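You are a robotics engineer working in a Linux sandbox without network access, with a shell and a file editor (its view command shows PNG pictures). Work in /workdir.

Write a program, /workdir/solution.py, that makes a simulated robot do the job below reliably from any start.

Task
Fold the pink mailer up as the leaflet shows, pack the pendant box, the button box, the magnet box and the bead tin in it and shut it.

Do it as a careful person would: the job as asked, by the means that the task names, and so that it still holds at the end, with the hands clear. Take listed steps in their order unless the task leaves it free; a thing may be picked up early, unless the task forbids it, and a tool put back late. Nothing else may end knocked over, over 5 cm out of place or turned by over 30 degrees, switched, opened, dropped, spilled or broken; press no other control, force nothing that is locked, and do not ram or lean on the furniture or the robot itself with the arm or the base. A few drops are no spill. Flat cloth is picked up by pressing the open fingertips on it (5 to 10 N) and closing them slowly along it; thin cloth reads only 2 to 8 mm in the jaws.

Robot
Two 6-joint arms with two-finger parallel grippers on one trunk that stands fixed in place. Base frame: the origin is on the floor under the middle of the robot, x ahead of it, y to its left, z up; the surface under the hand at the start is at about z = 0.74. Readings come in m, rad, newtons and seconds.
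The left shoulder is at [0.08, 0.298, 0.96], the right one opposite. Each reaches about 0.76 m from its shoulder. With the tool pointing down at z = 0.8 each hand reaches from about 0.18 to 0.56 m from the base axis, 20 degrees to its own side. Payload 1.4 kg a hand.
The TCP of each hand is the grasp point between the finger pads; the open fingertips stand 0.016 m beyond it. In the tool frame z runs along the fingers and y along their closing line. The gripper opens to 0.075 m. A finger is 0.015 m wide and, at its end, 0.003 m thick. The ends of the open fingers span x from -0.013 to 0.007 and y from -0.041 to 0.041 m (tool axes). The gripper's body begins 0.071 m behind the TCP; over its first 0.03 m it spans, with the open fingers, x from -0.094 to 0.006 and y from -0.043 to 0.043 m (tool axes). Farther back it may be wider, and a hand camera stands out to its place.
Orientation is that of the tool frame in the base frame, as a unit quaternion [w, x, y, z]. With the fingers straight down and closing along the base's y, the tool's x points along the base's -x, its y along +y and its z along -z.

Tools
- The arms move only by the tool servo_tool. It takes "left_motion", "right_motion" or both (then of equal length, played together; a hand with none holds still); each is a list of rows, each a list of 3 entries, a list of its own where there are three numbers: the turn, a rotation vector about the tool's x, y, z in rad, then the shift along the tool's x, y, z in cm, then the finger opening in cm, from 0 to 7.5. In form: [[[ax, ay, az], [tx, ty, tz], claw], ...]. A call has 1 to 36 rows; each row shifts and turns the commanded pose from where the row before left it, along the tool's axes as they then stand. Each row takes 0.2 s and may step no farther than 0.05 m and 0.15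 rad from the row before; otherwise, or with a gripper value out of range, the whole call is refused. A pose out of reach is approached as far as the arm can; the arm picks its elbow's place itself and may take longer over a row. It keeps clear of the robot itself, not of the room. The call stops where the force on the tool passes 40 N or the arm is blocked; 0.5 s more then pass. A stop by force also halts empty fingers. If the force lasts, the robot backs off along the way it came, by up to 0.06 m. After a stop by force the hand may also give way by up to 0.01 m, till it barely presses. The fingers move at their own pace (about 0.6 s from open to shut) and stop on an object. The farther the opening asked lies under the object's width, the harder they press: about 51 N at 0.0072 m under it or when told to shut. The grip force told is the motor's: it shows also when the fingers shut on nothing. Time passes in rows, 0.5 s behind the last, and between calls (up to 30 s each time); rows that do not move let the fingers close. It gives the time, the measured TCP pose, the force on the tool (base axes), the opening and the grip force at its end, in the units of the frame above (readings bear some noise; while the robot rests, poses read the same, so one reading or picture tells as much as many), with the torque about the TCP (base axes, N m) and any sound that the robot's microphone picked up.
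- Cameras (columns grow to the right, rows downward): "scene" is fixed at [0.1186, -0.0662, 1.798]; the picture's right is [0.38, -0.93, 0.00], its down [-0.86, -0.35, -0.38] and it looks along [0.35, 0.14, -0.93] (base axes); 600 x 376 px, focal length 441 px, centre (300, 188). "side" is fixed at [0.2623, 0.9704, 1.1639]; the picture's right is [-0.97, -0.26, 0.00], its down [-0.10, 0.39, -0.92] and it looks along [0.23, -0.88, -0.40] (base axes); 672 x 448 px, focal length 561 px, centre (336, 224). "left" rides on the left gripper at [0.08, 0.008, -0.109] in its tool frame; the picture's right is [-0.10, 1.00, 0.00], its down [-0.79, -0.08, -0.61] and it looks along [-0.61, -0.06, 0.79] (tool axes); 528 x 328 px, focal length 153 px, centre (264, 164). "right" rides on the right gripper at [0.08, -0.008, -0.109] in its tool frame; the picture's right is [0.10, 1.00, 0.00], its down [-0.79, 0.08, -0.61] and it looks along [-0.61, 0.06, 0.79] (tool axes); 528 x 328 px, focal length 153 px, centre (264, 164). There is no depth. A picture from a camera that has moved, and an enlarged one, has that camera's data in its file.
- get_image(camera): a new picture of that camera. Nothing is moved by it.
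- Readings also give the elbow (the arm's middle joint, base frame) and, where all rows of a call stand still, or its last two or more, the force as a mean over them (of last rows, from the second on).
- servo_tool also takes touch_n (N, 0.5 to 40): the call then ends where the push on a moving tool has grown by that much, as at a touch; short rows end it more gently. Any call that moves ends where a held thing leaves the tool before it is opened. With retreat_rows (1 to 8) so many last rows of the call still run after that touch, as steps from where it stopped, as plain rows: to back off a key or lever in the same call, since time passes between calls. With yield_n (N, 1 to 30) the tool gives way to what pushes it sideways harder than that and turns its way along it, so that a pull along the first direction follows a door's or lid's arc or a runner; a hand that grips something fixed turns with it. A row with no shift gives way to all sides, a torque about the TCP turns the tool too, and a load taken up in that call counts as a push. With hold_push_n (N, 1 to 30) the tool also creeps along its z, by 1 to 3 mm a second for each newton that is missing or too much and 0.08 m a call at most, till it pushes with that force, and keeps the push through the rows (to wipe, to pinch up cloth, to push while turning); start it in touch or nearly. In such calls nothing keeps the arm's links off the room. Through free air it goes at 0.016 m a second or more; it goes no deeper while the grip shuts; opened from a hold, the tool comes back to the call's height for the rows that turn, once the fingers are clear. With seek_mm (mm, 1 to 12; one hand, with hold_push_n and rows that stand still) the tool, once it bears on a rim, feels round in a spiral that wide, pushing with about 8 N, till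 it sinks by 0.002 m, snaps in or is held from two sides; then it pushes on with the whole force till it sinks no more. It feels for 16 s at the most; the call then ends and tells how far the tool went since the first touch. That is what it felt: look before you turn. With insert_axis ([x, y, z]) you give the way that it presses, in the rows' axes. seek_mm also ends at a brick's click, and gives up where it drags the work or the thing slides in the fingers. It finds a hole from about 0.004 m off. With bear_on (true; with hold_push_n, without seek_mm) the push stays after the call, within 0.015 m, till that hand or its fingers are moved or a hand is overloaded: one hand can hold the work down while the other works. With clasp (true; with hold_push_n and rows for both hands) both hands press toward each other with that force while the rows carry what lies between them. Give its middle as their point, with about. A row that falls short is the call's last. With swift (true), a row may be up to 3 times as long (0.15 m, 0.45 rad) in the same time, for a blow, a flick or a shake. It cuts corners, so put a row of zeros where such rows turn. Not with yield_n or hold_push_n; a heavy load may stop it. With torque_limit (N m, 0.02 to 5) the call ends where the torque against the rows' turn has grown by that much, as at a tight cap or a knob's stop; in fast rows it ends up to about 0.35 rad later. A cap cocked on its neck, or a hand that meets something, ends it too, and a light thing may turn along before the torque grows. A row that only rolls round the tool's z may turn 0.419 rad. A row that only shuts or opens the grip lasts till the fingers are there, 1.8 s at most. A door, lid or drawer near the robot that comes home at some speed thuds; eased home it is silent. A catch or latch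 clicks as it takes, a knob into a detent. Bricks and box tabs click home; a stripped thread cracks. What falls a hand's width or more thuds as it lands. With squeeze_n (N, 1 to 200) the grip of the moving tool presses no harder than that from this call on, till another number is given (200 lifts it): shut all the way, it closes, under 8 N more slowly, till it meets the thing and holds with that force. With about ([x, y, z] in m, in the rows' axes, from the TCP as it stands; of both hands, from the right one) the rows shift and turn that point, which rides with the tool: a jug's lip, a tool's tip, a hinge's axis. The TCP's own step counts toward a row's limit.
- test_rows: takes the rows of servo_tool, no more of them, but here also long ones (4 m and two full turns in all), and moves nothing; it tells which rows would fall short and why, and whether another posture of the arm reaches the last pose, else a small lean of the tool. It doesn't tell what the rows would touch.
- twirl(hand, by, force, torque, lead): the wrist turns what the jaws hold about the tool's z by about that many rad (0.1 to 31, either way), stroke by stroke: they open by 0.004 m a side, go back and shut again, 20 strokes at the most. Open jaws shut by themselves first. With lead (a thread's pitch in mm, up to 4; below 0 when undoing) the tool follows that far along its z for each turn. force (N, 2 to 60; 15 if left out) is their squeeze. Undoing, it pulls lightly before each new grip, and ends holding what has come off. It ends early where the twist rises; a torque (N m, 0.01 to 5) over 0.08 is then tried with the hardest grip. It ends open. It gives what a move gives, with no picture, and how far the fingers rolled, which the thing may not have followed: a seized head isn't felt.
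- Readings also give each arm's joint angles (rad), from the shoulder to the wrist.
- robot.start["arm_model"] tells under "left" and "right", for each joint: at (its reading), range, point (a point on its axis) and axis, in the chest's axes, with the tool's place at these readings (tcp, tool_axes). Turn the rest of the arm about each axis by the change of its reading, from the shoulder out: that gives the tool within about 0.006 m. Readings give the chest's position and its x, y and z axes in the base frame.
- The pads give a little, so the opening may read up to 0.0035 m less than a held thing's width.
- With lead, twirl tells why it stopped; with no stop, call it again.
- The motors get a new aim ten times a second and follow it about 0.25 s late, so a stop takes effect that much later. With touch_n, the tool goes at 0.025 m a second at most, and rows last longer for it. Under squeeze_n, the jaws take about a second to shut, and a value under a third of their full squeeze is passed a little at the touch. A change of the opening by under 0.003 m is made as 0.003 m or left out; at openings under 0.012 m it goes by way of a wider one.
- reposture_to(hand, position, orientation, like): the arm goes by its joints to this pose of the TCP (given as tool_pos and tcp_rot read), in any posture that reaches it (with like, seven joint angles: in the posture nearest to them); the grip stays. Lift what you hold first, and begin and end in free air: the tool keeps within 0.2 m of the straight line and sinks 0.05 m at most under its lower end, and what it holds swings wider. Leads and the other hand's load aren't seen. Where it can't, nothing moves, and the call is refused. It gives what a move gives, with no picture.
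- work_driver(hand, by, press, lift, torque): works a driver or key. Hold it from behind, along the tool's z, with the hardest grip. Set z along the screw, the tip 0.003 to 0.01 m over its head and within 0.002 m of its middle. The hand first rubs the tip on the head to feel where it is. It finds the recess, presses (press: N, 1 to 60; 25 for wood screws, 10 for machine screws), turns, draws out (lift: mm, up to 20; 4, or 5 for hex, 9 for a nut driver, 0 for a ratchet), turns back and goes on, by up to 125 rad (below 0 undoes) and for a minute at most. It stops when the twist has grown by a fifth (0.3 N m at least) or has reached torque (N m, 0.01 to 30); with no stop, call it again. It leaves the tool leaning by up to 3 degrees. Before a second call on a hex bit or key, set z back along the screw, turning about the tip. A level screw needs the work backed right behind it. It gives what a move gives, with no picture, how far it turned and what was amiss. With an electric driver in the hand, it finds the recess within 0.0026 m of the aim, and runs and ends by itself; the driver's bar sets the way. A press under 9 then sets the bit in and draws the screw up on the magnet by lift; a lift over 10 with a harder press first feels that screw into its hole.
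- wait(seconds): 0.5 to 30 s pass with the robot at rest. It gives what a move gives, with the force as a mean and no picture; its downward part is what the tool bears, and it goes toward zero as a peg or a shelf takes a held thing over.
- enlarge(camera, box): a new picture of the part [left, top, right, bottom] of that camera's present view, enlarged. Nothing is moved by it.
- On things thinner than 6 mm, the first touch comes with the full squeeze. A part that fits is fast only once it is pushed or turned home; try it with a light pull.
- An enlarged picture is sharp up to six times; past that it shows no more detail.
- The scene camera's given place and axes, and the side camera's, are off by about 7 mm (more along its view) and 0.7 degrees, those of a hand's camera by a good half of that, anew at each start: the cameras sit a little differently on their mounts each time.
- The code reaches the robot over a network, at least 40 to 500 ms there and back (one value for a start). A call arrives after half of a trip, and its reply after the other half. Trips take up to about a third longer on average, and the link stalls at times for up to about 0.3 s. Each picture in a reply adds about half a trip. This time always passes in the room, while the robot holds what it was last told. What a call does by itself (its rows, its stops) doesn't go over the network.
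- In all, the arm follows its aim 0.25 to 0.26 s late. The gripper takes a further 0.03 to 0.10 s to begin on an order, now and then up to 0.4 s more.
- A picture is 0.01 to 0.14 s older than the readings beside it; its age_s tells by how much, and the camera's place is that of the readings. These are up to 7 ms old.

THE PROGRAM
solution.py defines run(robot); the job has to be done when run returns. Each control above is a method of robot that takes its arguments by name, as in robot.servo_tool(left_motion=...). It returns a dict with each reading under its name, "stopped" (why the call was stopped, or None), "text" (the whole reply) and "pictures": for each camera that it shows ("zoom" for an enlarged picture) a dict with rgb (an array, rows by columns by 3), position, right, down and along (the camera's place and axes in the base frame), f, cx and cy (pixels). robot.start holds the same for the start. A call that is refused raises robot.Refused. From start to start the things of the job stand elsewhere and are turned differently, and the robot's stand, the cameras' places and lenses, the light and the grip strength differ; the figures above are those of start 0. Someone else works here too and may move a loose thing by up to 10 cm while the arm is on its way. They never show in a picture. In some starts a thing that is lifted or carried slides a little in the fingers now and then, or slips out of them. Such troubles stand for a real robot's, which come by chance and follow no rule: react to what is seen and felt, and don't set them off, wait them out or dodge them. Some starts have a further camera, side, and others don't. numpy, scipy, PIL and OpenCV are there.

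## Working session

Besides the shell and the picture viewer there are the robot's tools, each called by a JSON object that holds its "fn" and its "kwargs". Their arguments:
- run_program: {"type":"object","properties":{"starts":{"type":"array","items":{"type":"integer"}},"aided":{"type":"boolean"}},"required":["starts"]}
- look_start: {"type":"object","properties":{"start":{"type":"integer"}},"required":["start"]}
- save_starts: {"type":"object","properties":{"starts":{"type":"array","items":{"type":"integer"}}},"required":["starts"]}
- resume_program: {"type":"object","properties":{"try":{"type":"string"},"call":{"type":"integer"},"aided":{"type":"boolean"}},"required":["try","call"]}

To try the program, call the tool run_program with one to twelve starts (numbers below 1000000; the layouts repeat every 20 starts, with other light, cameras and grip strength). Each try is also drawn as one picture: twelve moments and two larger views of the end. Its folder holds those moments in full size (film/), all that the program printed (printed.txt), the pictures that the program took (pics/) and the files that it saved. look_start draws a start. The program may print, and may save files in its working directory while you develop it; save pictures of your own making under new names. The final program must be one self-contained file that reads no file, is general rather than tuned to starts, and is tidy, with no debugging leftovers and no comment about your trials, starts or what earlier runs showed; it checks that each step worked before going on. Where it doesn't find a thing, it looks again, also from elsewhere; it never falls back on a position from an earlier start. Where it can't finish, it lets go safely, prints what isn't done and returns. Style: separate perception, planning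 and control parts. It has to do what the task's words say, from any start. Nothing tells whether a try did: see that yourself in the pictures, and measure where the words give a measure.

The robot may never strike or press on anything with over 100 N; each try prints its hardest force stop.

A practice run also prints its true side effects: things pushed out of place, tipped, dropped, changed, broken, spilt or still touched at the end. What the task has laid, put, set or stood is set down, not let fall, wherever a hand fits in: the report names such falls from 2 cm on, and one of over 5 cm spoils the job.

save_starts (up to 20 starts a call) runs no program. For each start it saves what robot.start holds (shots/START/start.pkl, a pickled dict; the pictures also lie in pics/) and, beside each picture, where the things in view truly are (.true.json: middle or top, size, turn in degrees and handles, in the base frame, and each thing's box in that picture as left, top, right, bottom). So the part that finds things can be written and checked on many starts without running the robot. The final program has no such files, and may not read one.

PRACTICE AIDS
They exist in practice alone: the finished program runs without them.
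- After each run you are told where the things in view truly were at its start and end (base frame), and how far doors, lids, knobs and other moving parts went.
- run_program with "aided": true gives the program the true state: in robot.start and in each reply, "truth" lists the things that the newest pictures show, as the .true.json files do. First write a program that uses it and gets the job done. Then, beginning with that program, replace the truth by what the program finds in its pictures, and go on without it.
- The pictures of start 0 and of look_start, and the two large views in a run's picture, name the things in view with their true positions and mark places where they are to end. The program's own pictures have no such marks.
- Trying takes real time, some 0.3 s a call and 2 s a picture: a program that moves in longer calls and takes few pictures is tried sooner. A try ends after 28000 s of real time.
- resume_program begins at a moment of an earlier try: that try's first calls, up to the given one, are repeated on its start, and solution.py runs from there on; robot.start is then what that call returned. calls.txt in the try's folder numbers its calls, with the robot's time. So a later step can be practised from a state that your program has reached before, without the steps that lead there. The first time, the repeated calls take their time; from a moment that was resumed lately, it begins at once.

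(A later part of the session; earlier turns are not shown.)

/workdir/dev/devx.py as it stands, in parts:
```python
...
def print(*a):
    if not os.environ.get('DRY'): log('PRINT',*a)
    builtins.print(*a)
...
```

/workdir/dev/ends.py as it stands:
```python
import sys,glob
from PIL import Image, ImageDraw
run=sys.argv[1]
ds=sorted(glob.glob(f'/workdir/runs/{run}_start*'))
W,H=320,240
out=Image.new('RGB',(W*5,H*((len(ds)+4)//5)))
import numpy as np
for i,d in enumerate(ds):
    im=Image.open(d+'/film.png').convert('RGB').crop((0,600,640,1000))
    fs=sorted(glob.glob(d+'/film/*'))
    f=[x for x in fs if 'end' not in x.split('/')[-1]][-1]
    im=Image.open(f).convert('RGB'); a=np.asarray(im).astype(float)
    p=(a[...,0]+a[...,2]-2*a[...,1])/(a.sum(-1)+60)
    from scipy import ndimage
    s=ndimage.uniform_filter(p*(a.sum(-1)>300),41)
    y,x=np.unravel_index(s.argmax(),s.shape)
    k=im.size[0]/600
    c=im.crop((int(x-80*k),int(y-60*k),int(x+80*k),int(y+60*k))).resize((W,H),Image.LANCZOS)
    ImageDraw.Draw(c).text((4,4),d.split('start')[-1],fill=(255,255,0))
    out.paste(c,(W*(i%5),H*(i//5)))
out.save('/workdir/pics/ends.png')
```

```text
truly, parts that move: pink mailer right front ear turns from 90 (shut) to 0 (open) degrees: -0 at the start, -44.5 to 163.1 on the way, 89.5 at the end; pink mailer front wall turns from 90 (shut) to 0 (open) degrees: -0 at the start, -0 to 153 on the way, 89.3 at the end; pink mailer right outer wall turns from 90 (shut) to 0 (open) degrees: -0 at the start, -0.5 to 90.4 on the way, 89.7 at the end; pink mailer right wall top turns from 90 (shut) to 0 (open) degrees: 0 at the start, -0.3 to 94.9 on the way, 93.1 at the end; pink mailer right inner wall turns from 90 (shut) to 0 (open) degrees: 0 at the start, 0 to 136.7 on the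 way, 86.4 at the end; pink mailer left front ear turns from 90 (shut) to 0 (open) degrees: -0 at the start, -44.7 to 157.1 on the way, 89.7 at the end; pink mailer right back ear turns from 90 (shut) to 0 (open) degrees: 0 at the start, -59.3 to 158.7 on the way, 89.5 at the end; pink mailer left wall top turns from 90 (shut) to 0 (open) degrees: 0 at the start, -0.8 to 94.9 on the way, 91.8 at the end
The mailer is folded, packed and shut.

start 133: the program ran to its end; ended at 843 s after 578 calls; force stops 0; side effects: none; picture: runs/099_start133/film.png
truly, at the start (base frame, m): pink mailer middle [0.336, 0.067, 0.741], turned -98.0 degrees; pendant box middle [0.504, 0.339, 0.748], turned 22.0 degrees; pink mailer inside top [0.34, 0.066, 0.743], turned -98.0 degrees; button box middle [0.289, 0.355, 0.748], turned 61.0 degrees; magnet box middle [0.396, -0.234, 0.748], turned -17.0 degrees; bead tin middle [0.308, -0.262, 0.748], turned -115.0 degrees; pink mailer left outer wall middle [0.352, 0.188, 0.741], turned to -0.0 degrees (shut 90.0, open 0.0); pink mailer left wall top middle [0.358, 0.229, 0.741], turned to 0.0 degrees (shut 90.0, open 0.0); pink mailer left inner wall middle [0.363, 0.27, 0.741], turned to 0.0 degrees (shut 90.0, open 0.0); pink mailer left front ear middle [0.262, 0.181, 0.741], turned to -0.0 degrees (shut 90.0, open 0.0); pink mailer left back ear middle [0.437, 0.157, 0.741], turned to 0.0 degrees (shut 90.0, open 0.0); pink mailer right wall top middle [0.314, -0.096, 0.741], turned to 0.0 degrees (shut 90.0, open 0.0); pink mailer right outer wall middle [0.319, -0.054, 0.741], turned to -0.0 degrees (shut 90.0, open 0.0); pink mailer right front ear middle [0.234, -0.023, 0.741], turned to -0.0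 degrees (shut 90.0, open 0.0); pink mailer right inner wall middle [0.308, -0.136, 0.741], turned to 0.0 degrees (shut 90.0, open 0.0); pink mailer front wall middle [0.247, 0.079, 0.741], turned to -0.0 degrees (shut 90.0, open 0.0)
truly, at the end (base frame, m): pink mailer middle [0.423, 0.001, 0.741], turned -92.0 degrees; pendant box middle [0.423, 0.005, 0.751], turned -2.0 degrees; pink mailer inside top [0.427, 0.001, 0.743], turned -92.0 degrees; button box middle [0.421, 0.005, 0.766], turned -2.0 degrees; magnet box middle [0.417, -0.001, 0.782], turned -1.0 degrees; bead tin middle [0.418, 0.001, 0.797], turned -125.0 degrees; pink mailer right wall top middle [0.42, -0.079, 0.818], turned to 93.6 degrees (shut 90.0, open 0.0); pink mailer left wall top middle [0.425, 0.081, 0.818], turned to 91.5 degrees (shut 90.0, open 0.0); pink mailer right front ear middle [0.391, -0.078, 0.779], turned to 89.5 degrees (shut 90.0, open 0.0); pink mailer right outer wall middle [0.42, -0.083, 0.78], turned to 89.7 degrees (shut 90.0, open 0.0); pink mailer left front ear middle [0.396, 0.082, 0.779], turned to 89.6 degrees (shut 90.0, open 0.0); pink mailer left outer wall middle [0.426, 0.084, 0.78], turned to 89.7 degrees (shut 90.0, open 0.0); pink mailer right inner wall middle [0.421, -0.076, 0.78], turned to 85.8 degrees (shut 90.0, open 0.0); pink mailer right lid wing middle [0.424, -0.069, 0.788], turned to 93.7 degrees (shut 90.0, open 0.0); pink mailer left inner wall middle [0.425, 0.077, 0.781], turned to 87.9 degrees (shut 90.0, open 0.0); pink mailer right back ear middle [0.448, -0.08, 0.778], turned to 89.5 degrees (shut 90.0, open 0.0)
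truly, parts that move: pink mailer left outer wall turns from 90 (shut) to 0 (open) degrees: -0 at the start, -1.7 to 90.3 on the way, 89.7 at the end; pink mailer left wall top turns from 90 (shut) to 0 (open) degrees: 0 at the start, -0.1 to 95 on the way, 91.5 at the end; pink mailer left inner wall turns from 90 (shut) to 0 (open) degrees: 0 at the start, 0 to 136.8 on the way, 87.9 at the end; pink mailer left front ear turns from 90 (shut) to 0 (open) degrees: -0 at the start, -42.3 to 159.6 on the way, 89.6 at the end; pink mailer left back ear turns from 90 (shut) to 0 (open) degrees: 0 at the start, -55.1 to 159.1 on the way, 90 at the end; pink mailer right wall top turns from 90 (shut) to 0 (open) degrees: 0 at the start, 0 to 94.8 on the way, 93.6 at the end; pink mailer right outer wall turns from 90 (shut) to 0 (open) degrees: -0 at the start, -0.6 to 90.4 on the way, 89.7 at the end; pink mailer right front ear turns from 90 (shut) to 0 (open) degrees: -0 at the start, -42.2 to 164.4 on the way, 89.5 at the end
The mailer is folded, packed and shut.

start 134: the program ran to its end; ended at 1023 s after 597 calls; force stops 0; side effects: none; picture: runs/099_start134/film.png
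truly, at the start (base frame, m): pink mailer middle [0.445, 0.113, 0.741], turned -73.0 degrees; pendant box middle [0.557, 0.443, 0.748], turned -139.0 degrees; pink mailer inside top [0.449, 0.114, 0.743], turned -73.0 degrees; button box middle [0.466, 0.389, 0.748], turned -119.0 degrees; magnet box middle [0.689, -0.107, 0.748], turned -15.0 degrees; bead tin middle [0.463, -0.26, 0.748], turned -7.0 degrees; pink mailer left wall top middle [0.397, 0.269, 0.741], turned to 0.0 degrees (shut 90.0, open 0.0); pink mailer left inner wall middle [0.384, 0.308, 0.741], turned to 0.0 degrees (shut 90.0, open 0.0); pink mailer left front ear middle [0.33, 0.185, 0.741], turned to -0.0 degrees (shut 90.0, open 0.0); pink mailer left outer wall middle [0.409, 0.229, 0.741], turned to -0.0 degrees (shut 90.0, open 0.0); pink mailer right front ear middle [0.392, -0.012, 0.741], turned to -0.0 degrees (shut 90.0, open 0.0); pink mailer left back ear middle [0.499, 0.237, 0.741], turned to 0.0 degrees (shut 90.0, open 0.0); pink mailer front wall middle [0.36, 0.086, 0.741], turned to -0.0 degrees (shut 90.0, open 0.0); pink mailer right wall top middle [0.494, -0.044, 0.741], turned to 0.0 degrees (shut 90.0, open 0.0); pink mailer right outer wall middle [0.482, -0.004, 0.741], turned to -0.0 degrees (shut 90.0, open 0.0); pink mailer right inner wall middle [0.506, -0.083, 0.741], turned to 0.0 degrees (shut 90.0, open 0.0)
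truly, at the end (base frame, m): pink mailer middle [0.405, 0.009, 0.741], turned -92.0 degrees; pendant box middle [0.4, 0.012, 0.751], turned 177.0 degrees; pink mailer inside top [0.409, 0.009, 0.743], turned -92.0 degrees; button box middle [0.401, 0.011, 0.766], turned 178.0 degrees; magnet box middle [0.4, 0.006, 0.782], turned -3.0 degrees; bead tin middle [0.403, 0.007, 0.797], turned -15.0 degrees; pink mailer left wall top middle [0.408, 0.089, 0.818], turned to 91.0 degrees (shut 90.0, open 0.0); pink mailer right wall top middle [0.402, -0.071, 0.818], turned to 92.5 degrees (shut 90.0, open 0.0); pink mailer left front ear middle [0.379, 0.09, 0.779], turned to 89.5 degrees (shut 90.0, open 0.0); pink mailer left outer wall middle [0.408, 0.092, 0.78], turned to 89.7 degrees (shut 90.0, open 0.0); pink mailer left inner wall middle [0.407, 0.085, 0.781], turned to 88.4 degrees (shut 90.0, open 0.0); pink mailer left lid wing middle [0.41, 0.079, 0.788], turned to 94.2 degrees (shut 90.0, open 0.0); pink mailer right front ear middle [0.373, -0.07, 0.779], turned to 89.5 degrees (shut 90.0, open 0.0); pink mailer right outer wall middle [0.402, -0.075, 0.78], turned to 89.7 degrees (shut 90.0, open 0.0); pink mailer left back ear middle [0.436, 0.088, 0.778], turned to 89.5 degrees (shut 90.0, open 0.0); pink mailer right inner wall middle [0.402, -0.067, 0.781], turned to 86.9 degrees (shut 90.0, open 0.0)
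truly, parts that move: pink mailer left wall top turns from 90 (shut) to 0 (open) degrees: 0 at the start, -0.3 to 94.4 on the way, 91 at the end; pink mailer left inner wall turns from 90 (shut) to 0 (open) degrees: 0 at the start, 0 to 137.6 on the way, 88.4 at the end; pink mailer left front ear turns from 90 (shut) to 0 (open) degrees: -0 at the start, -41.1 to 163.9 on the way, 89.5 at the end; pink mailer left outer wall turns from 90 (shut) to 0 (open) degrees: -0 at the start, -0.1 to 90.4 on the way, 89.7 at the end; pink mailer right front ear turns from 90 (shut) to 0 (open) degrees: -0 at the start, -41 to 164.1 on the way, 89.5 at the end; pink mailer left back ear turns from 90 (shut) to 0 (open) degrees: 0 at the start, -48.9 to 153.2 on the way, 89.5 at the end; pink mailer front wall turns from 90 (shut) to 0 (open) degrees: -0 at the start, -0 to 151.9 on the way, 89.3 at the end; pink mailer right wall top turns from 90 (shut) to 0 (open) degrees: 0 at the start, -0.6 to 94.9 on the way, 92.5 at the end
The mailer is folded, packed and shut.

start 135: the program ran to its end; ended at 1025 s after 590 calls; force stops 0; side effects: none; picture: runs/099_start135/film.png
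truly, at the start (base frame, m): pink mailer middle [0.4, 0.029, 0.741], turned -57.0 degrees; pendant box middle [0.395, 0.248, 0.748], turned -146.0 degrees; pink mailer inside top [0.404, 0.031, 0.743], turned -57.0 degrees; button box middle [0.416, 0.346, 0.748], turned 17.0 degrees; magnet box middle [0.648, -0.179, 0.748], turned -94.0 degrees; bead tin middle [0.695, -0.276, 0.748], turned -45.0 degrees; pink mailer left outer wall middle [0.334, 0.132, 0.741], turned to -0.0 degrees (shut 90.0, open 0.0); pink mailer left wall top middle [0.312, 0.167, 0.741], turned to 0.0 degrees (shut 90.0, open 0.0); pink mailer left back ear middle [0.419, 0.164, 0.741], turned to 0.0 degrees (shut 90.0, open 0.0); pink mailer left inner wall middle [0.29, 0.202, 0.741], turned to 0.0 degrees (shut 90.0, open 0.0); pink mailer left front ear middle [0.27, 0.068, 0.741], turned to -0.0 degrees (shut 90.0, open 0.0); pink mailer back wall middle [0.476, 0.078, 0.741], turned to -0.0 degrees (shut 90.0, open 0.0); pink mailer left lid wing middle [0.495, 0.209, 0.741], turned to 0.0 degrees (shut 90.0, open 0.0); pink mailer front wall middle [0.325, -0.019, 0.741], turned to -0.0 degrees (shut 90.0, open 0.0); pink mailer lid middle [0.551, 0.126, 0.741], turned to -0.0 degrees (shut 90.0, open 0.0); pink mailer right back ear middle [0.53, -0.01, 0.741], turned to 0.0 degrees (shut 90.0, open 0.0)
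truly, at the end (base frame, m): pink mailer middle [0.407, 0.002, 0.741], turned -93.0 degrees; pendant box middle [0.402, 0.004, 0.751], turned 177.0 degrees; pink mailer inside top [0.411, 0.002, 0.743], turned -93.0 degrees; button box middle [0.405, 0.003, 0.766], turned -3.0 degrees; magnet box middle [0.403, -0.001, 0.782], turned -94.0 degrees; bead tin middle [0.403, -0.002, 0.797], turned -16.0 degrees; pink mailer left wall top middle [0.411, 0.082, 0.818], turned to 91.2 degrees (shut 90.0, open 0.0); pink mailer right wall top middle [0.403, -0.078, 0.819], turned to 90.0 degrees (shut 90.0, open 0.0); pink mailer left front ear middle [0.382, 0.083, 0.779], turned to 89.5 degrees (shut 90.0, open 0.0); pink mailer left outer wall middle [0.411, 0.085, 0.78], turned to 89.7 degrees (shut 90.0, open 0.0); pink mailer left inner wall middle [0.411, 0.078, 0.781], turned to 88.2 degrees (shut 90.0, open 0.0); pink mailer left lid wing middle [0.413, 0.072, 0.788], turned to 93.9 degrees (shut 90.0, open 0.0); pink mailer right outer wall middle [0.403, -0.082, 0.78], turned to 89.7 degrees (shut 90.0, open 0.0); pink mailer right front ear middle [0.374, -0.077, 0.779], turned to 89.5 degrees (shut 90.0, open 0.0); pink mailer left back ear middle [0.439, 0.08, 0.778], turned to 89.5 degrees (shut 90.0, open 0.0); pink mailer right inner wall middle [0.403, -0.075, 0.781], turned to 89.4 degrees (shut 90.0, open 0.0)
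truly, parts that move: pink mailer left outer wall turns from 90 (shut) to 0 (open) degrees: -0 at the start, -0.1 to 90.3 on the way, 89.7 at the end; pink mailer left wall top turns from 90 (shut) to 0 (open) degrees: 0 at the start, -0.9 to 94.7 on the way, 91.2 at the end; pink mailer left back ear turns from 90 (shut) to 0 (open) degrees: 0 at the start, -49.7 to 155.6 on the way, 89.5 at the end; pink mailer left inner wall turns from 90 (shut) to 0 (open) degrees: 0 at the start, 0 to 138.1 on the way, 88.2 at the end; pink mailer left front ear turns from 90 (shut) to 0 (open) degrees: -0 at the start, -32.7 to 154 on the way, 89.5 at the end; pink mailer back wall turns from 90 (shut) to 0 (open) degrees: -0 at the start, -0.5 to 153.9 on the way, 89.4 at the end; pink mailer left lid wing turns from 90 (shut) to 0 (open) degrees: 0 at the start, 0 to 162.2 on the way, 93.9 at the end; pink mailer front wall turns from 90 (shut) to 0 (open) degrees: -0 at the start, -0 to 149.8 on the way, 89.3 at the end
The mailer is folded, packed and shut.

start 136: the program ran to its end; ended at 1021 s after 579 calls; force stops 0; side effects: none; picture: runs/099_start136/film.png
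truly, at the start (base frame, m): pink mailer middle [0.384, 0.004, 0.741], turned -94.0 degrees; pendant box middle [0.564, 0.199, 0.748], turned 64.0 degrees; pink mailer inside top [0.388, 0.003, 0.743], turned -94.0 degrees; button box middle [0.535, 0.317, 0.748], turned 130.0 degrees; magnet box middle [0.49, -0.245, 0.748], turned 169.0 degrees; bead tin middle [0.35, -0.351, 0.748], turned 58.0 degrees; pink mailer right front ear middle [0.289, -0.094, 0.741], turned to -0.0 degrees (shut 90.0, open 0.0); pink mailer right wall top middle [0.374, -0.16, 0.741], turned to 0.0 degrees (shut 90.0, open 0.0); pink mailer right outer wall middle [0.376, -0.118, 0.741], turned to -0.0 degrees (shut 90.0, open 0.0); pink mailer right inner wall middle [0.371, -0.201, 0.741], turned to 0.0 degrees (shut 90.0, open 0.0); pink mailer front wall middle [0.294, 0.009, 0.741], turned to -0.0 degrees (shut 90.0, open 0.0); pink mailer right back ear middle [0.466, -0.104, 0.741], turned to 0.0 degrees (shut 90.0, open 0.0); pink mailer back wall middle [0.474, -0.002, 0.741], turned to -0.0 degrees (shut 90.0, open 0.0); pink mailer left front ear middle [0.302, 0.112, 0.741], turned to -0.0 degrees (shut 90.0, open 0.0); pink mailer right lid wing middle [0.554, -0.107, 0.741], turned to 0.0 degrees (shut 90.0, open 0.0); pink mailer left inner wall middle [0.396, 0.208, 0.741], turned to 0.0 degrees (shut 90.0, open 0.0)
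truly, at the end (base frame, m): pink mailer middle [0.41, 0.008, 0.741], turned -92.0 degrees; pendant box middle [0.408, 0.009, 0.751], turned 88.0 degrees; pink mailer inside top [0.414, 0.007, 0.743], turned -92.0 degrees; button box middle [0.406, 0.012, 0.766], turned 178.0 degrees; magnet box middle [0.406, 0.006, 0.782], turned 179.0 degrees; bead tin middle [0.403, 0.004, 0.797], turned 68.0 degrees; pink mailer left wall top middle [0.412, 0.088, 0.818], turned to 90.4 degrees (shut 90.0, open 0.0); pink mailer right wall top middle [0.407, -0.073, 0.818], turned to 90.6 degrees (shut 90.0, open 0.0); pink mailer left front ear middle [0.383, 0.089, 0.779], turned to 89.5 degrees (shut 90.0, open 0.0); pink mailer left outer wall middle [0.412, 0.091, 0.78], turned to 89.7 degrees (shut 90.0, open 0.0); pink mailer left inner wall middle [0.412, 0.084, 0.781], turned to 89.0 degrees (shut 90.0, open 0.0); pink mailer left lid wing middle [0.415, 0.077, 0.788], turned to 95.4 degrees (shut 90.0, open 0.0); pink mailer right front ear middle [0.378, -0.072, 0.779], turned to 89.5 degrees (shut 90.0, open 0.0); pink mailer right outer wall middle [0.407, -0.076, 0.78], turned to 89.7 degrees (shut 90.0, open 0.0); pink mailer left back ear middle [0.44, 0.087, 0.778], turned to 89.5 degrees (shut 90.0, open 0.0); pink mailer right inner wall middle [0.407, -0.069, 0.781], turned to 88.9 degrees (shut 90.0, open 0.0)
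truly, parts that move: pink mailer right front ear turns from 90 (shut) to 0 (open) degrees: -0 at the start, -44.4 to 164.6 on the way, 89.5 at the end; pink mailer right wall top turns from 90 (shut) to 0 (open) degrees: 0 at the start, -1 to 93.2 on the way, 90.6 at the end; pink mailer right outer wall turns from 90 (shut) to 0 (open) degrees: -0 at the start, -0.6 to 90.4 on the way, 89.7 at the end; pink mailer right inner wall turns from 90 (shut) to 0 (open) degrees: 0 at the start, 0 to 137.7 on the way, 88.9 at the end; pink mailer front wall turns from 90 (shut) to 0 (open) degrees: -0 at the start, -0 to 152.9 on the way, 89.3 at the end; pink mailer right back ear turns from 90 (shut) to 0 (open) degrees: 0 at the start, -51.4 to 158.7 on the way, 89.5 at the end; pink mailer back wall turns from 90 (shut) to 0 (open) degrees: -0 at the start, -0.5 to 154.5 on the way, 89.4 at the end; pink mailer left front ear turns from 90 (shut) to 0 (open) degrees: -0 at the start, -44.6 to 155.4 on the way, 89.5 at the end
The mailer is folded, packed and shut.

start 137: the program ran to its end; ended at 927 s after 571 calls; force stops 0; side effects: none; picture: runs/099_start137/film.png
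truly, at the start (base frame, m): pink mailer middle [0.389, -0.004, 0.741], turned -101.0 degrees; pendant box middle [0.34, 0.407, 0.748], turned 157.0 degrees; pink mailer inside top [0.393, -0.004, 0.743], turned -101.0 degrees; button box middle [0.312, 0.204, 0.748], turned -66.0 degrees; magnet box middle [0.411, -0.385, 0.748], turned -68.0 degrees; bead tin middle [0.518, -0.25, 0.748], turned 23.0 degrees; pink mailer left front ear middle [0.322, 0.114, 0.741], turned to -0.0 degrees (shut 90.0, open 0.0); pink mailer right front ear middle [0.283, -0.088, 0.741], turned to -0.0 degrees (shut 90.0, open 0.0); pink mailer right outer wall middle [0.367, -0.124, 0.741], turned to -0.0 degrees (shut 90.0, open 0.0); pink mailer right wall top middle [0.359, -0.165, 0.741], turned to 0.0 degrees (shut 90.0, open 0.0); pink mailer right inner wall middle [0.351, -0.205, 0.741], turned to 0.0 degrees (shut 90.0, open 0.0); pink mailer front wall middle [0.301, 0.013, 0.741], turned to -0.0 degrees (shut 90.0, open 0.0); pink mailer left outer wall middle [0.412, 0.116, 0.741], turned to -0.0 degrees (shut 90.0, open 0.0); pink mailer left wall top middle [0.42, 0.157, 0.741], turned to 0.0 degrees (shut 90.0, open 0.0); pink mailer left inner wall middle [0.428, 0.197, 0.741], turned to 0.0 degrees (shut 90.0, open 0.0); pink mailer right back ear middle [0.457, -0.121, 0.741], turned to 0.0 degrees (shut 90.0, open 0.0)
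truly, at the end (base frame, m): pink mailer middle [0.407, 0.008, 0.741], turned -92.0 degrees; pendant box middle [0.41, 0.01, 0.751], turned 177.0 degrees; pink mailer inside top [0.411, 0.008, 0.743], turned -92.0 degrees; button box middle [0.404, 0.011, 0.766], turned -3.0 degrees; magnet box middle [0.399, 0.007, 0.782], turned -93.0 degrees; bead tin middle [0.399, 0.007, 0.797], turned 14.0 degrees; pink mailer left wall top middle [0.41, 0.088, 0.818], turned to 91.0 degrees (shut 90.0, open 0.0); pink mailer right wall top middle [0.403, -0.072, 0.818], turned to 92.7 degrees (shut 90.0, open 0.0); pink mailer left front ear middle [0.381, 0.089, 0.779], turned to 89.5 degrees (shut 90.0, open 0.0); pink mailer left outer wall middle [0.41, 0.092, 0.78], turned to 89.7 degrees (shut 90.0, open 0.0); pink mailer left inner wall middle [0.41, 0.085, 0.781], turned to 88.4 degrees (shut 90.0, open 0.0); pink mailer left lid wing middle [0.412, 0.078, 0.788], turned to 94.6 degrees (shut 90.0, open 0.0); pink mailer left back ear middle [0.438, 0.087, 0.778], turned to 89.5 degrees (shut 90.0, open 0.0); pink mailer right outer wall middle [0.403, -0.075, 0.78], turned to 89.7 degrees (shut 90.0, open 0.0); pink mailer right front ear middle [0.374, -0.071, 0.779], turned to 89.5 degrees (shut 90.0, open 0.0); pink mailer right inner wall middle [0.403, -0.068, 0.781], turned to 86.8 degrees (shut 90.0, open 0.0)
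truly, parts that move: pink mailer left front ear turns from 90 (shut) to 0 (open) degrees: -0 at the start, -46.3 to 151.5 on the way, 89.5 at the end; pink mailer right front ear turns from 90 (shut) to 0 (open) degrees: -0 at the start, -46.2 to 164 on the way, 89.5 at the end; pink mailer right outer wall turns from 90 (shut) to 0 (open) degrees: -0 at the start, -0.6 to 90.4 on the way, 89.7 at the end; pink mailer right wall top turns from 90 (shut) to 0 (open) degrees: 0 at the start, -0.3 to 94.8 on the way, 92.7 at the end; pink mailer right inner wall turns from 90 (shut) to 0 (open) degrees: 0 at the start, 0 to 135 on the way, 86.8 at the end; pink mailer front wall turns from 90 (shut) to 0 (open) degrees: -0 at the start, -0 to 153.3 on the way, 89.3 at the end; pink mailer left outer wall turns from 90 (shut) to 0 (open) degrees: -0 at the start, -1.5 to 90.4 on the way, 89.7 at the end; pink mailer left wall top turns from 90 (shut) to 0 (open) degrees: 0 at the start, -0.5 to 92.6 on the way, 91 at the end
The mailer is folded, packed and shut.

start 138: the program ran to its end; ended at 1015 s after 594 calls; force stops 0; side effects: none; picture: runs/099_start138/film.png
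truly, at the start (base frame, m): pink mailer middle [0.432, 0.127, 0.741], turned -76.0 degrees; pendant box middle [0.351, 0.499, 0.748], turned 153.0 degrees; pink mailer inside top [0.435, 0.128, 0.743], turned -76.0 degrees; button box middle [0.63, 0.367, 0.748], turned 38.0 degrees; magnet box middle [0.322, -0.225, 0.748], turned 149.0 degrees; bead tin middle [0.361, -0.076, 0.748], turned 33.0 degrees; pink mailer right front ear middle [0.371, 0.006, 0.741], turned to -0.0 degrees (shut 90.0, open 0.0); pink mailer front wall middle [0.345, 0.105, 0.741], turned to -0.0 degrees (shut 90.0, open 0.0); pink mailer right outer wall middle [0.462, 0.009, 0.741], turned to -0.0 degrees (shut 90.0, open 0.0); pink mailer right wall top middle [0.472, -0.031, 0.741], turned to 0.0 degrees (shut 90.0, open 0.0); pink mailer right inner wall middle [0.482, -0.071, 0.741], turned to 0.0 degrees (shut 90.0, open 0.0); pink mailer left front ear middle [0.32, 0.205, 0.741], turned to -0.0 degrees (shut 90.0, open 0.0); pink mailer right back ear middle [0.543, 0.05, 0.741], turned to 0.0 degrees (shut 90.0, open 0.0); pink mailer left outer wall middle [0.401, 0.246, 0.741], turned to -0.0 degrees (shut 90.0, open 0.0); pink mailer back wall middle [0.519, 0.15, 0.741], turned to -0.0 degrees (shut 90.0, open 0.0); pink mailer left inner wall middle [0.381, 0.326, 0.741], turned to 0.0 degrees (shut 90.0, open 0.0)
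truly, at the end (base frame, m): pink mailer middle [0.403, -0.002, 0.741], turned -90.0 degrees; pendant box middle [0.396, -0.001, 0.751], turned -180.0 degrees; pink mailer inside top [0.407, -0.002, 0.743], turned -90.0 degrees; button box middle [0.401, 0.001, 0.766], turned 0.0 degrees; magnet box middle [0.401, 0.001, 0.782], turned 90.0 degrees; bead tin middle [0.398, 0.0, 0.797], turned 5.0 degrees; pink mailer left wall top middle [0.402, 0.078, 0.818], turned to 91.1 degrees (shut 90.0, open 0.0); pink mailer right wall top middle [0.403, -0.082, 0.818], turned to 93.3 degrees (shut 90.0, open 0.0); pink mailer left front ear middle [0.373, 0.078, 0.779], turned to 89.7 degrees (shut 90.0, open 0.0); pink mailer right front ear middle [0.374, -0.082, 0.779], turned to 89.5 degrees (shut 90.0, open 0.0); pink mailer left outer wall middle [0.402, 0.081, 0.78], turned to 89.7 degrees (shut 90.0, open 0.0); pink mailer right outer wall middle [0.403, -0.086, 0.78], turned to 89.7 degrees (shut 90.0, open 0.0); pink mailer left inner wall middle [0.402, 0.074, 0.781], turned to 88.4 degrees (shut 90.0, open 0.0); pink mailer left lid wing middle [0.405, 0.068, 0.788], turned to 93.0 degrees (shut 90.0, open 0.0); pink mailer right inner wall middle [0.403, -0.079, 0.781], turned to 86.2 degrees (shut 90.0, open 0.0); pink mailer right lid wing middle [0.406, -0.073, 0.788], turned to 92.4 degrees (shut 90.0, open 0.0)
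truly, parts that move: pink mailer right front ear turns from 90 (shut) to 0 (open) degrees: -0 at the start, -47.2 to 159.7 on the way, 89.5 at the end; pink mailer front wall turns from 90 (shut) to 0 (open) degrees: -0 at the start, -0.9 to 153.5 on the way, 89.3 at the end; pink mailer right outer wall turns from 90 (shut) to 0 (open) degrees: -0 at the start, -0.8 to 90.4 on the way, 89.7 at the end; pink mailer right wall top turns from 90 (shut) to 0 (open) degrees: 0 at the start, -0.5 to 94.9 on the way, 93.3 at the end; pink mailer right inner wall turns from 90 (shut) to 0 (open) degrees: 0 at the start, -0.1 to 136 on the way, 86.2 at the end; pink mailer left front ear turns from 90 (shut) to 0 (open) degrees: -0 at the start, -47.2 to 156.8 on the way, 89.7 at the end; pink mailer right back ear turns from 90 (shut) to 0 (open) degrees: 0 at the start, -48.8 to 157.1 on the way, 89.5 at the end; pink mailer left outer wall turns from 90 (shut) to 0 (open) degrees: -0 at the start, -0.1 to 90.3 on the way, 89.7 at the end
The mailer is folded, packed and shut.

start 139: the program ran to its end; ended at 902 s after 641 calls; force stops 0; side effects: none; picture: runs/099_start139/film.png
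truly, at the start (base frame, m): pink mailer middle [0.479, 0.053, 0.741], turned 123.0 degrees; pendant box middle [0.289, 0.254, 0.748], turned 78.0 degrees; pink mailer inside top [0.476, 0.051, 0.743], turned 123.0 degrees; button box middle [0.438, 0.367, 0.748], turned 40.0 degrees; magnet box middle [0.379, -0.226, 0.748], turned -54.0 degrees; bead tin middle [0.279, -0.307, 0.748], turned -95.0 degrees; pink mailer right wall top middle [0.39, 0.191, 0.741], turned to 0.0 degrees (shut 90.0, open 0.0); pink mailer lid middle [0.329, -0.044, 0.741], turned to -0.0 degrees (shut 90.0, open 0.0); pink mailer right outer wall middle [0.413, 0.155, 0.741], turned to -0.0 degrees (shut 90.0, open 0.0); pink mailer right inner wall middle [0.368, 0.225, 0.741], turned to 0.0 degrees (shut 90.0, open 0.0); pink mailer tuck flap middle [0.258, -0.09, 0.741], turned to -0.0 degrees (shut 90.0, open 0.0); pink mailer left lid wing middle [0.385, -0.128, 0.741], turned to 0.0 degrees (shut 90.0, open 0.0); pink mailer right back ear middle [0.349, 0.091, 0.741], turned to 0.0 degrees (shut 90.0, open 0.0); pink mailer back wall middle [0.403, 0.004, 0.741], turned to -0.0 degrees (shut 90.0, open 0.0); pink mailer right front ear middle [0.497, 0.187, 0.741], turned to -0.0 degrees (shut 90.0, open 0.0); pink mailer right lid wing middle [0.276, 0.041, 0.741], turned to 0.0 degrees (shut 90.0, open 0.0)
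truly, at the end (base frame, m): pink mailer middle [0.42, 0.004, 0.741], turned -94.0 degrees; pendant box middle [0.419, 0.006, 0.751], turned 86.0 degrees; pink mailer inside top [0.424, 0.004, 0.743], turned -94.0 degrees; button box middle [0.419, 0.008, 0.766], turned -5.0 degrees; magnet box middle [0.422, 0.005, 0.782], turned -94.0 degrees; bead tin middle [0.418, 0.003, 0.797], turned -89.0 degrees; pink mailer left wall top middle [0.426, 0.084, 0.818], turned to 91.1 degrees (shut 90.0, open 0.0); pink mailer right wall top middle [0.414, -0.076, 0.818], turned to 91.1 degrees (shut 90.0, open 0.0); pink mailer left front ear middle [0.397, 0.086, 0.779], turned to 89.5 degrees (shut 90.0, open 0.0); pink mailer left outer wall middle [0.427, 0.088, 0.78], turned to 89.7 degrees (shut 90.0, open 0.0); pink mailer left inner wall middle [0.426, 0.081, 0.781], turned to 88.4 degrees (shut 90.0, open 0.0); pink mailer right outer wall middle [0.414, -0.079, 0.78], turned to 89.7 degrees (shut 90.0, open 0.0); pink mailer left lid wing middle [0.428, 0.075, 0.788], turned to 92.6 degrees (shut 90.0, open 0.0); pink mailer right front ear middle [0.385, -0.073, 0.779], turned to 89.5 degrees (shut 90.0, open 0.0); pink mailer right inner wall middle [0.415, -0.072, 0.781], turned to 88.3 degrees (shut 90.0, open 0.0); pink mailer right lid wing middle [0.418, -0.066, 0.788], turned to 93.5 degrees (shut 90.0, open 0.0)
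truly, parts that move: pink mailer right wall top turns from 90 (shut) to 0 (open) degrees: 0 at the start, -0.4 to 92.3 on the way, 91.1 at the end; pink mailer lid turns from 90 (shut) to 0 (open) degrees: -0 at the start, -9.7 to 91.5 on the way, 91.5 at the end; pink mailer right outer wall turns from 90 (shut) to 0 (open) degrees: -0 at the start, -0.1 to 90.4 on the way, 89.7 at the end; pink mailer right inner wall turns from 90 (shut) to 0 (open) degrees: 0 at the start, -0.1 to 137 on the way, 88.3 at the end; pink mailer tuck flap turns from 90 (shut) to 0 (open) degrees: -0 at the start, -0 to 122.2 on the way, 88.2 at the end; pink mailer left lid wing turns from 90 (shut) to 0 (open) degrees: 0 at the start, -0.1 to 163.6 on the way, 92.6 at the end; pink mailer right back ear turns from 90 (shut) to 0 (open) degrees: 0 at the start, -60.2 to 157.5 on the way, 89.5 at the end; pink mailer back wall turns from 90 (shut) to 0 (open) degrees: -0 at the start, -0.5 to 157.1 on the way, 89.5 at the end
The mailer is folded, packed and shut.
```

```bash
cd /workdir && python3 dev/ends.py 099 && for s in 130 131 132 133 134 135 136 137 138 139; do echo "$s: $(cat runs/099_start$s/printed.txt | tr '\n' '|')"; done; cmp solution.py dev/clean_098.py && echo same; ls runs/099_start131; head -20 runs/099_start131/calls.txt; grep -il "thud\|left the tool" runs/09[89]_start*/calls.txt; cat src/55_pack.py
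```

```text
130: The mailer is folded, packed and shut.|
131: The mailer is folded, packed and shut.|
132: The mailer is folded, packed and shut.|
133: The mailer is folded, packed and shut.|
134: The mailer is folded, packed and shut.|
135: The mailer is folded, packed and shut.|
136: The mailer is folded, packed and shut.|
137: The mailer is folded, packed and shut.|
138: The mailer is folded, packed and shut.|
139: The mailer is folded, packed and shut.|
same
calls.txt
film
film.png
pics
printed.txt
solution.py
1 2.2 s servo_tool
2 2.7 s get_image
3 3.7 s enlarge
4 4.4 s get_image
5 5.1 s get_image
6 8.3 s servo_tool
7 8.8 s enlarge
8 9.5 s get_image
9 10.2 s get_image
10 15.0 s servo_tool
11 15.5 s enlarge
12 16.3 s get_image
13 17.1 s get_image
14 20.1 s servo_tool
15 20.6 s enlarge
16 21.3 s get_image
17 22.0 s get_image
18 26.1 s servo_tool
19 26.6 s enlarge
20 27.3 s get_image


class Packing(Moves):
    """Finds the items, puts them aside and stacks them in the mailer."""

    def look_for(self, *names):
        """Looks over the table till all of these have been seen, and gives those that weren't.

        The scene camera looks first, with the arms out of its way. Then the hands look from close by."""
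        missing = {name: self.items[name].xy if name in self.items else self.box.origin[:2] for name in names}
        for lookout in LOOKOUTS + CLOSE_LOOKOUTS:
            self.step_aside({hand: over_table(hand, *lookout) for hand in HANDS})
            for camera in HANDS if lookout in CLOSE_LOOKOUTS else ("scene",):
                table, items = self.eyes.scan_table(self.box, missing, camera)
                self.table = self.table or table
                self.items.update(items)
                missing = {name: place for name, place in missing.items() if name not in items}
                if not missing:
                    return []
        return list(missing)

    def find_items(self, *names):
        missing = self.look_for(*names)
        if missing and self.look_for(*missing):
            raise Failure("could not find the " + " or the ".join(missing))

    def others(self, name):
        return [item for item in self.items.values() if item.name != name]

    def reach_for(self, hand, item, leans):
        """Brings the open hand over an item. Gives the grasp, or None if there is none."""
        for heading, lean, width in grasps(hand, item, self.others(item.name), leans):
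            pose = on_item(item.xy, heading, lean)
            way = [shifted(pose, z * UP) for z in (HOVER + 60, HOVER)]
            if not touches(self.box, hand, pose) and self.arms.can_go(hand, *way, pose, shifted(pose, (-24, 0, -2))):
                self.arms.go(hand, *way)
                return heading, lean, width
        return None

    def drag_nearer(self, hand, item):
        """Pulls an item that no grasp reaches toward the middle of the hand's range, with a fingertip on its top."""
        arms, s = self.arms, SIDE[hand]
        outward = turn(bearing(hand, item.xy) * UP)
        pull = 60 * unit(vec(430, -330 * s, 0) - (*item.xy, 0))
        for lean in (20, 0, 35, 50):
            R = outward @ axes((sin(lean), 0, -cos(lean)), (0, -s, 0))
            pose = Pose(vec(*item.xy, TABLE + ITEM_HEIGHT) + pull / 8 - R @ FINGERTIP, R, 0.0)
            way = [shifted(pose, 90 * UP), shifted(pose, 10 * UP)]
            if not touches(self.box, hand, pose, 3) and arms.can_go(hand, *way, pose, shifted(pose, pull)):
                arms.go(hand, *way)
                arms.go(hand, loaded(hand, pose, -5 * UP), loaded(hand, shifted(pose, pull), pull / 30 - 5 * UP), speed=50, may_stop=True)
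                say(self, "dragged", hand)
                self.lift_off(hand)
                return
        raise Failure("the %s lies out of reach" % item.name)

    def pick(self, name, leans):
        """Takes an item. Gives the hand and the grasp, or None if it needs other leans."""
        arms, stayed = self.arms, False
        for _ in range(8):
            item = self.items[name]
            hand = "left" if item.xy[1] > 0 else "right"
            grasp = self.reach_for(hand, item, leans)
            if not grasp and len(leans) == 1:
                return None
            if grasp:
                # In the arm's shade the hand's camera may miss an item that has twice been seen here.
                seen = self.eyes.identify([name], item.xy, 24, hand, least=0.65) or stayed and item
                if seen:
                    self.items[name] = seen
                    heading, lean, width = grasp
                    swing = 0 if name == "bead tin" else wrap(seen.yaw - item.yaw, 90 if name == "magnet box" else 180)
                    if abs(swing) > 12 or np.linalg.norm(seen.xy - item.xy) > 14:
                        continue
                    if self.close_on(hand, on_item(seen.xy, heading + swing, lean), width):
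                        return hand, heading + swing, lean, width
                arms.shift(hand, 80 * UP)
            else:
                self.drag_nearer(hand, item)
            self.find_items(name)
            stayed = np.linalg.norm(self.items[name].xy - item.xy) < 8
        raise Failure("could not take hold of the " + name)

    def close_on(self, hand, pose, width):
        arms = self.arms
        if not arms.go(hand, shifted(pose, 22 * UP), may_stop=True):
            arms.settle(hand, shifted(pose, 22 * UP))
            arms.shift(hand, -22 * UP, touch_n=10, may_stop=True)
        say(self, "down", hand)
        if arms.tip(hand)[2] < TABLE + 10:
            arms.shift(hand, 0 * UP, w=0, squeeze_n=ITEM_SQUEEZE, may_stop=True)
            say(self, "closed on %d" % width, hand)
            if self.holds(hand, width):
                return True
        arms.shift(hand, 0 * UP, w=75, may_stop=True)
        arms.shift(hand, HOVER * UP)
        return False

    def holds(self, hand, width):
        return -5 < self.arms.as_read(hand).w - width < 3

    def bring(self, hand, width, *poses, **options):
        """Carries the item through these poses. Tells whether it is still in the fingers."""
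        stopped = self.arms.go(hand, *poses, carrying=True, may_stop=True, **options)
        say(self, "brought", hand)
        return self.holds(hand, width) and "left the tool" not in (stopped or "")

    def set_down(self, hand, width, z):
        """Lowers the held item till it bears, the fingertips no lower than z, and lets go."""
        arms = self.arms
        done = self.bring(hand, width, shifted(arms.aim(hand), (z - arms.tip(hand)[2]) * UP), speed=20, touch_n=5)
        arms.go(hand, arms.pose(hand)._replace(w=min(width + 12, 75)))
        return done

    def park(self, name):
        """Sets an item down at the side, where it is out of the way and easy to take."""
        arms = self.arms
        for _ in range(4):
            hand, heading, lean, width = self.pick(name, (LEAN, 32, 38, 13, 0, -7))
            item, z = self.items[name], arms.tip(hand)[2]
            spot = parking_spot(self.table, self.clear, hand, self.others(name))
            swing = wrap(bearing(hand, spot) - bearing(hand, item.xy))
            for swing in (swing, 0, -heading):
                way = [on_item(xy, heading + a, lean, z + up, 0) for xy, a, up in ((item.xy, 0, 28), (spot, swing, 28), (spot, swing, 8))]
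                if arms.can_go(hand, *way):
                    break
            done = self.bring(hand, width, *way, speed=150) and self.set_down(hand, width, z - 3)
            arms.shift(hand, 100 * UP)
            if done:
                self.items[name] = item._replace(xy=spot, yaw=item.yaw + swing)
                return
            self.find_items(name)
        raise Failure("could not put the %s aside" % name)

    def stow(self, name, level):
        """Takes an item to the stack in the middle of the mailer. Tells whether it was set down there."""
        arms, box, done = self.arms, self.box, False
        grasp = self.pick(name, (LEAN,))
        if not grasp:
            self.park(name)
            return False
        hand, _, _, width = grasp
        depth = arms.tip(hand)[2] - TABLE
        way = into_box(box, hand, level, depth)
        if self.bring(hand, width, shifted(arms.aim(hand), 28 * UP), *way[:-1], speed=150):
            arms.settle(hand, way[-2], carrying=True, may_stop=True)
            if self.holds(hand, width) and self.bring(hand, width, shifted(arms.aim(hand), way[-1].p - way[-2].p), speed=80):
                done = self.set_down(hand, width, TABLE + BOARD + depth - 3)
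        say(self, "stowed", hand)
        arms.shift(hand, max(TABLE + WALL + 30 - arms.tip(hand)[2], 0) * UP, speed=120)
        if abs(box.local(arms.tip(hand))[0]) < 175:
            arms.go(hand, *[shifted(pose, 10 * UP, arms.aim(hand).w) for pose in way[2:0:-1]])
        return done

    def shows_in_mailer(self, name, level, reach):
        """Whether the scene camera, or else the right hand's, shows the item at its level of the stack."""
        middle, top = self.box.origin[:2], TABLE + BOARD + (level + 1) * ITEM_HEIGHT
        aside = {hand: over_table(hand, *LOOKOUTS[0]) for hand in HANDS}
        self.step_aside(aside)
        shown = self.eyes.identify([name], middle, reach, "scene", top)
        if not shown:
            self.step_aside({"right": peering_in(self.box)})
            shown = self.eyes.identify([name], middle, reach, "right", top, least=0.65)
            self.step_aside(aside)
        return bool(shown)

    def pack(self):
        """Stacks the items in the mailer. One that gets lost on the way is looked for on the table first."""
        for level, name in list(enumerate(ITEMS))[self.packed:]:
            self.find_items(name)
            for _ in range(6):
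                if self.stow(name, level) and self.shows_in_mailer(name, level, 24):
                    break
                if self.look_for(name):
                    if not self.shows_in_mailer(name, level, 60):
                        self.doubts.append("the %s is neither on the table nor to be seen in the mailer" % name)
                    break
            else:
                raise Failure("could not pack the " + name)
            del self.items[name]
            self.packed += 1
```

View /workdir/pics/ends.png

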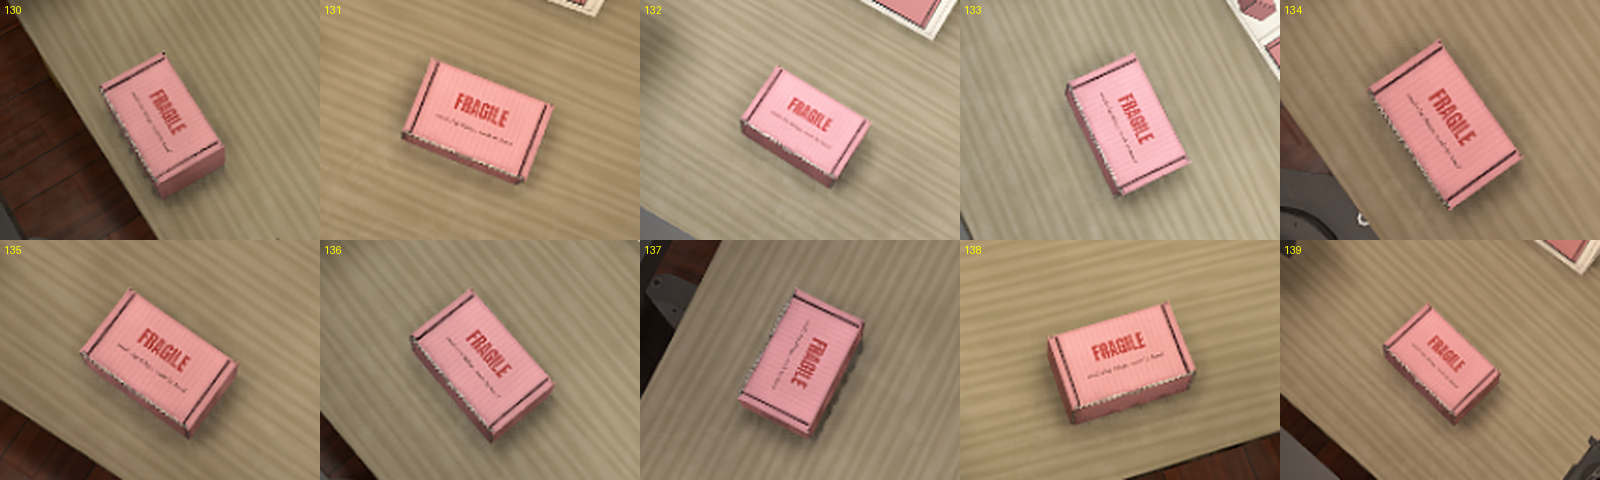

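```bash
cd /workdir && python3 - <<'E'
import glob,re
code={'servo_tool':'s','get_image':'g','enlarge':'e','test_rows':'T','wait':'W'}
for d in sorted(glob.glob('runs/09[89]_start*')):
    s=''.join(code.get(l.split()[3],'?') for l in open(d+'/calls.txt'))
    parts=[p for p in s.split('W') if 'T' in p]
    print(d[-3:], [(p.count('T'), len(re.findall(r'Ts+[ge]',p))) for p in parts])
    print('    ', ' | '.join(re.sub(r'(.)\1{2,}',lambda m:m.group(1)+str(len(m.group(0))),p[p.index('T'):]) for p in parts))
E
```

```text
120 [(4, 3), (6, 5)]
     Tses3Ts4Tses3Ts5eggs11eggs5eggseggseggseggseggseggseggs7 | Tses14esgeTsessgeTses12esge13sge3sge6sggeTses11esge13TTses13ese3s5
121 [(10, 4), (4, 4)]
     Tses3Ts4Tses3Ts4T5ses3Ts5eggs6eggs6eggseggseggseggseggseggseggs7 | Tses11esgeTses12esgeTses11esgeTses10ese3s5
122 [(10, 5), (4, 4)]
     Tses3Ts4Tses3Ts4T3ses3Ts4Tses4Ts5eggs11eggs10eggs7eggs5eggseggseggseggseggseggseggs7 | Tses13esgeTses12esgeTses13esgeTses13ese3s5
123 [(9, 4), (8, 8)]
     Tses5Ts4Tses3Ts4T4ses4Ts5eggs8eggs6eggseggseggseggseggseggseggs7 | Tses12esessgeTses7geTses7ge6Tses4Ts5geTses11esessgeTses10esessgeTses11esesse3s5
124 [(5, 3), (6, 5)]
     TTses3Ts4Tses3Ts5eggs8eggs8eggs7eggs8eggs6eggseggseggseggseggseggseggs7 | TTsessgeeTses11esgeTses12esgeTses11esgeTses11ese3s5
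125 [(10, 6), (4, 4)]
     Tses5Ts4Tses5Ts4T3ses4Ts3geTses5Ts5eggs7eggs6eggseggseggseggseggseggseggs7 | Tses11esgeTses14esgeTses12esgeTses13ese3s5
126 [(24, 5), (4, 4)]
     Tses3Ts4Tses5Ts4T4ses3Ts4T14ses3Ts5eggs7eggseggseggseggseggseggseggs7 | Tses13esgeTses13esgeTses10esgeTses11ese3s5
127 [(13, 5), (5, 4)]
     T4ses4Ts4TsessgeTses5Ts4T4ses3Ts5eggs7eggs5eggseggseggseggseggseggseggs7 | Tses13esgeTses13esgeTses10esgeTTses11ese3s5
128 [(10, 5), (5, 5)]
     Tses3Ts4Tses3Ts4Tses3Ts4T3ses3Ts5eggs6eggs7eggseggseggseggseggseggseggs7 | Tses13esgeTses12esgeTses7geTses11esgeTses11ese3s5
129 [(10, 5), (4, 4)]
     T3ses3Ts4Tses4Ts4Tses3Ts4Tses5Ts5eggs7eggseggseggseggseggseggseggs5eggs7 | Tses11esgeTses12esgeTses10esgeTses11ese3s5
130 [(9, 6), (4, 4)]
     Tses4Ts4Tses4Ts4Tses5Ts4TseTses4Ts5eggs9eggs5eggseggseggseggseggseggseggs7 | Tses12esgeTses12esgeTses13esgeTses12ese3s5
131 [(10, 5), (4, 4)]
     T3ses4Ts4Tses3Ts4Tses4Ts4Tses4Ts5eggs8eggs7eggseggseggseggseggseggseggs7 | Tses13esgeTses14esgeTses13esgeTses11ese3s5
132 [(6, 3), (5, 4)]
     Tses3Ts4T3ses3Ts5eggs7eggseggseggseggseggseggseggs7 | Tses13esgeTses11esgeTses10esgeTTses11ese3s5
133 [(10, 5), (4, 4)]
     Tses4Ts4Tses4Ts4Tses3Ts4T3ses4Ts5eggs6eggs5eggseggseggseggseggseggseggs7 | Tses12esgeTses12esgeTses11esgeTses14ese3s5
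134 [(7, 4), (5, 5)]
     T3s4geTses4Ts4Tses5Ts5eggs8eggs5eggseggseggseggseggseggseggs7 | Tses11esgeTsessgeTses11esgeTses11esge9sge4sge4sgge5Tses11ese3s5
135 [(8, 5), (5, 4)]
     Tses3Ts4Tses3Ts4Tses4Ts4Tses5Ts5eggs7eggs7eggseggseggseggseggseggseggs7 | Tses13esgeTses12esgeTses13esgeTTses12ese3s5
136 [(8, 5), (4, 4)]
     Tses3Ts4Tses4Ts4Tses5Ts4Tses5Ts5eggs6eggseggseggseggseggseggseggs7eggs7 | Tses12esgeTses11esgeTses12esgeTses11ese3s5
137 [(5, 4), (5, 5)]
     TsessgeTses5Ts4Tses5Ts5eggs6eggs7eggseggseggseggseggseggseggs7 | Tses12esgeTses11esgeTsessgeTses11esgeTses12ese3s5
138 [(4, 3), (9, 7)]
     Tses3Ts4Tses3Ts5eggs8eggs5eggseggseggseggseggseggseggs7 | Tses12esgeTses4Ts5geTses12esgeTses12esgeT3ses6geTses11ese3s5
139 [(19, 8), (4, 4)]
     TTses3Ts4Tses3Ts3geTses4Ts4T5ses5Ts3geT5ses3Ts5eggs11eggs9eggs8eggs8eggs6eggseggseggseggseggseggseggs7 | Tses11esgeTses12esgeTses13esgeTses13ese3s5
```

```bash
cd /workdir && cat src/90_run.py && head -20 solution.py && grep -n "#" solution.py | grep -v "^[0-9]*:# ---" | head -70; python3 -m pyflakes solution.py 2>&1 | head
```

```text
def run(robot):
    job = Job(robot)
    steps = job.steps()
    try:
        while steps:
            job.carry_out(steps[0][1])
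            del steps[0]
    except Failure as failure:
        print("Giving up:", failure)
        job.withdraw(*HANDS)
    for doubt in job.doubts:
        print("Not certain:", doubt)
    print("Not done: " + "; ".join(name for name, _ in steps) if steps else "The mailer is folded, packed and shut.")
"""Fold the pink mailer, pack the four small things in it and shut it."""
import re
from collections import namedtuple

import cv2
import numpy as np
from scipy import linalg, ndimage, optimize
from scipy.spatial import ConvexHull
from scipy.spatial.transform import Rotation


# ----------------------------------------------------------------------------
# Geometry. Lengths are in mm and angles in degrees; only class Arms and class
# View deal in the robot's own units.
# ----------------------------------------------------------------------------

HANDS = ("left", "right")
SIDE = {"left": -1, "right": 1}  # the hand's side along the mailer's x
OTHER = {"left": "right", "right": "left"}
UP = np.array([0.0, 0.0, 1.0])
13:# Geometry. Lengths are in mm and angles in degrees; only class Arms and class
14:# View deal in the robot's own units.
18:SIDE = {"left": -1, "right": 1}  # the hand's side along the mailer's x
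23:Pose = namedtuple("Pose", "p R w")  # TCP, tool axes (columns), finger opening
101:FINGERTIP = vec(2, 0, 16)  # in tool axes, fingers shut
102:PALM = vec(6, 0, -71)  # the edge of the gripper's body, between the fingers
103:WRIST = vec(44, 0, 166.3)  # from the wrist's centre to the TCP, in tool axes
107:STIFFNESS = vec(180, 350, 240, 14, 16, 9.5) * 1000  # of the joints, N mm per rad
187:HUB = vec(0, 47, 0)  # the flat blank needs the least room when it turns about this point
292:# Perception
498:    PLAY = vec(1.2, 1.2, 1.0, 0.2, 0.2, 0.2)  # of a hand's camera, from picture to picture
840:# Planning: where a hand has to be, for a mailer in a given state. Places and
841:# directions are written in the mailer's frame.
1036:LEAN = 26.0  # with which the wedge of the fingers fits between the front wall and the lid
1150:# Control
1178:        for hand in re.findall(r"stopped \((left|right) hand\).*now the measured one", reply["text"]):  # a hand at rest is stopped too
1248:        for hand in set(HANDS) - set(ways) if reply["stopped"] else ():  # a stop also resets the command of a hand at rest
1282:FOLDING_PLACE, PACKING_PLACE = 430.0, 415.0  # how far ahead the mailer is held once its walls stand
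1293:        self.locked = []  # the panels of the finished side walls
1294:        self.busy = set()  # the hands that hold or press the mailer
1295:        self.holder = self.held = self.held_at = None  # the hand that keeps it in place, its pose, and where it grips
1516:                # In the arm's shade the hand's camera may miss an item that has twice been seen here.
1629:BACK_PLACE, FRONT_PLACE = 345.0, 445.0  # how far ahead the blank lies while that wall is raised
1677:        w = np.interp(outer + top + inner, (11, 17), (43, 35))  # the lower finger passes between the table and the edge
1682:        if arms.force(hand)[2] > 4:  # a fingertip that bears on the table would dig in
1700:            self.box.folds[inner] = min(self.box.folds[inner], 25)  # some of what shows may lie in the next folds
python3.13: No module named pyflakes
```

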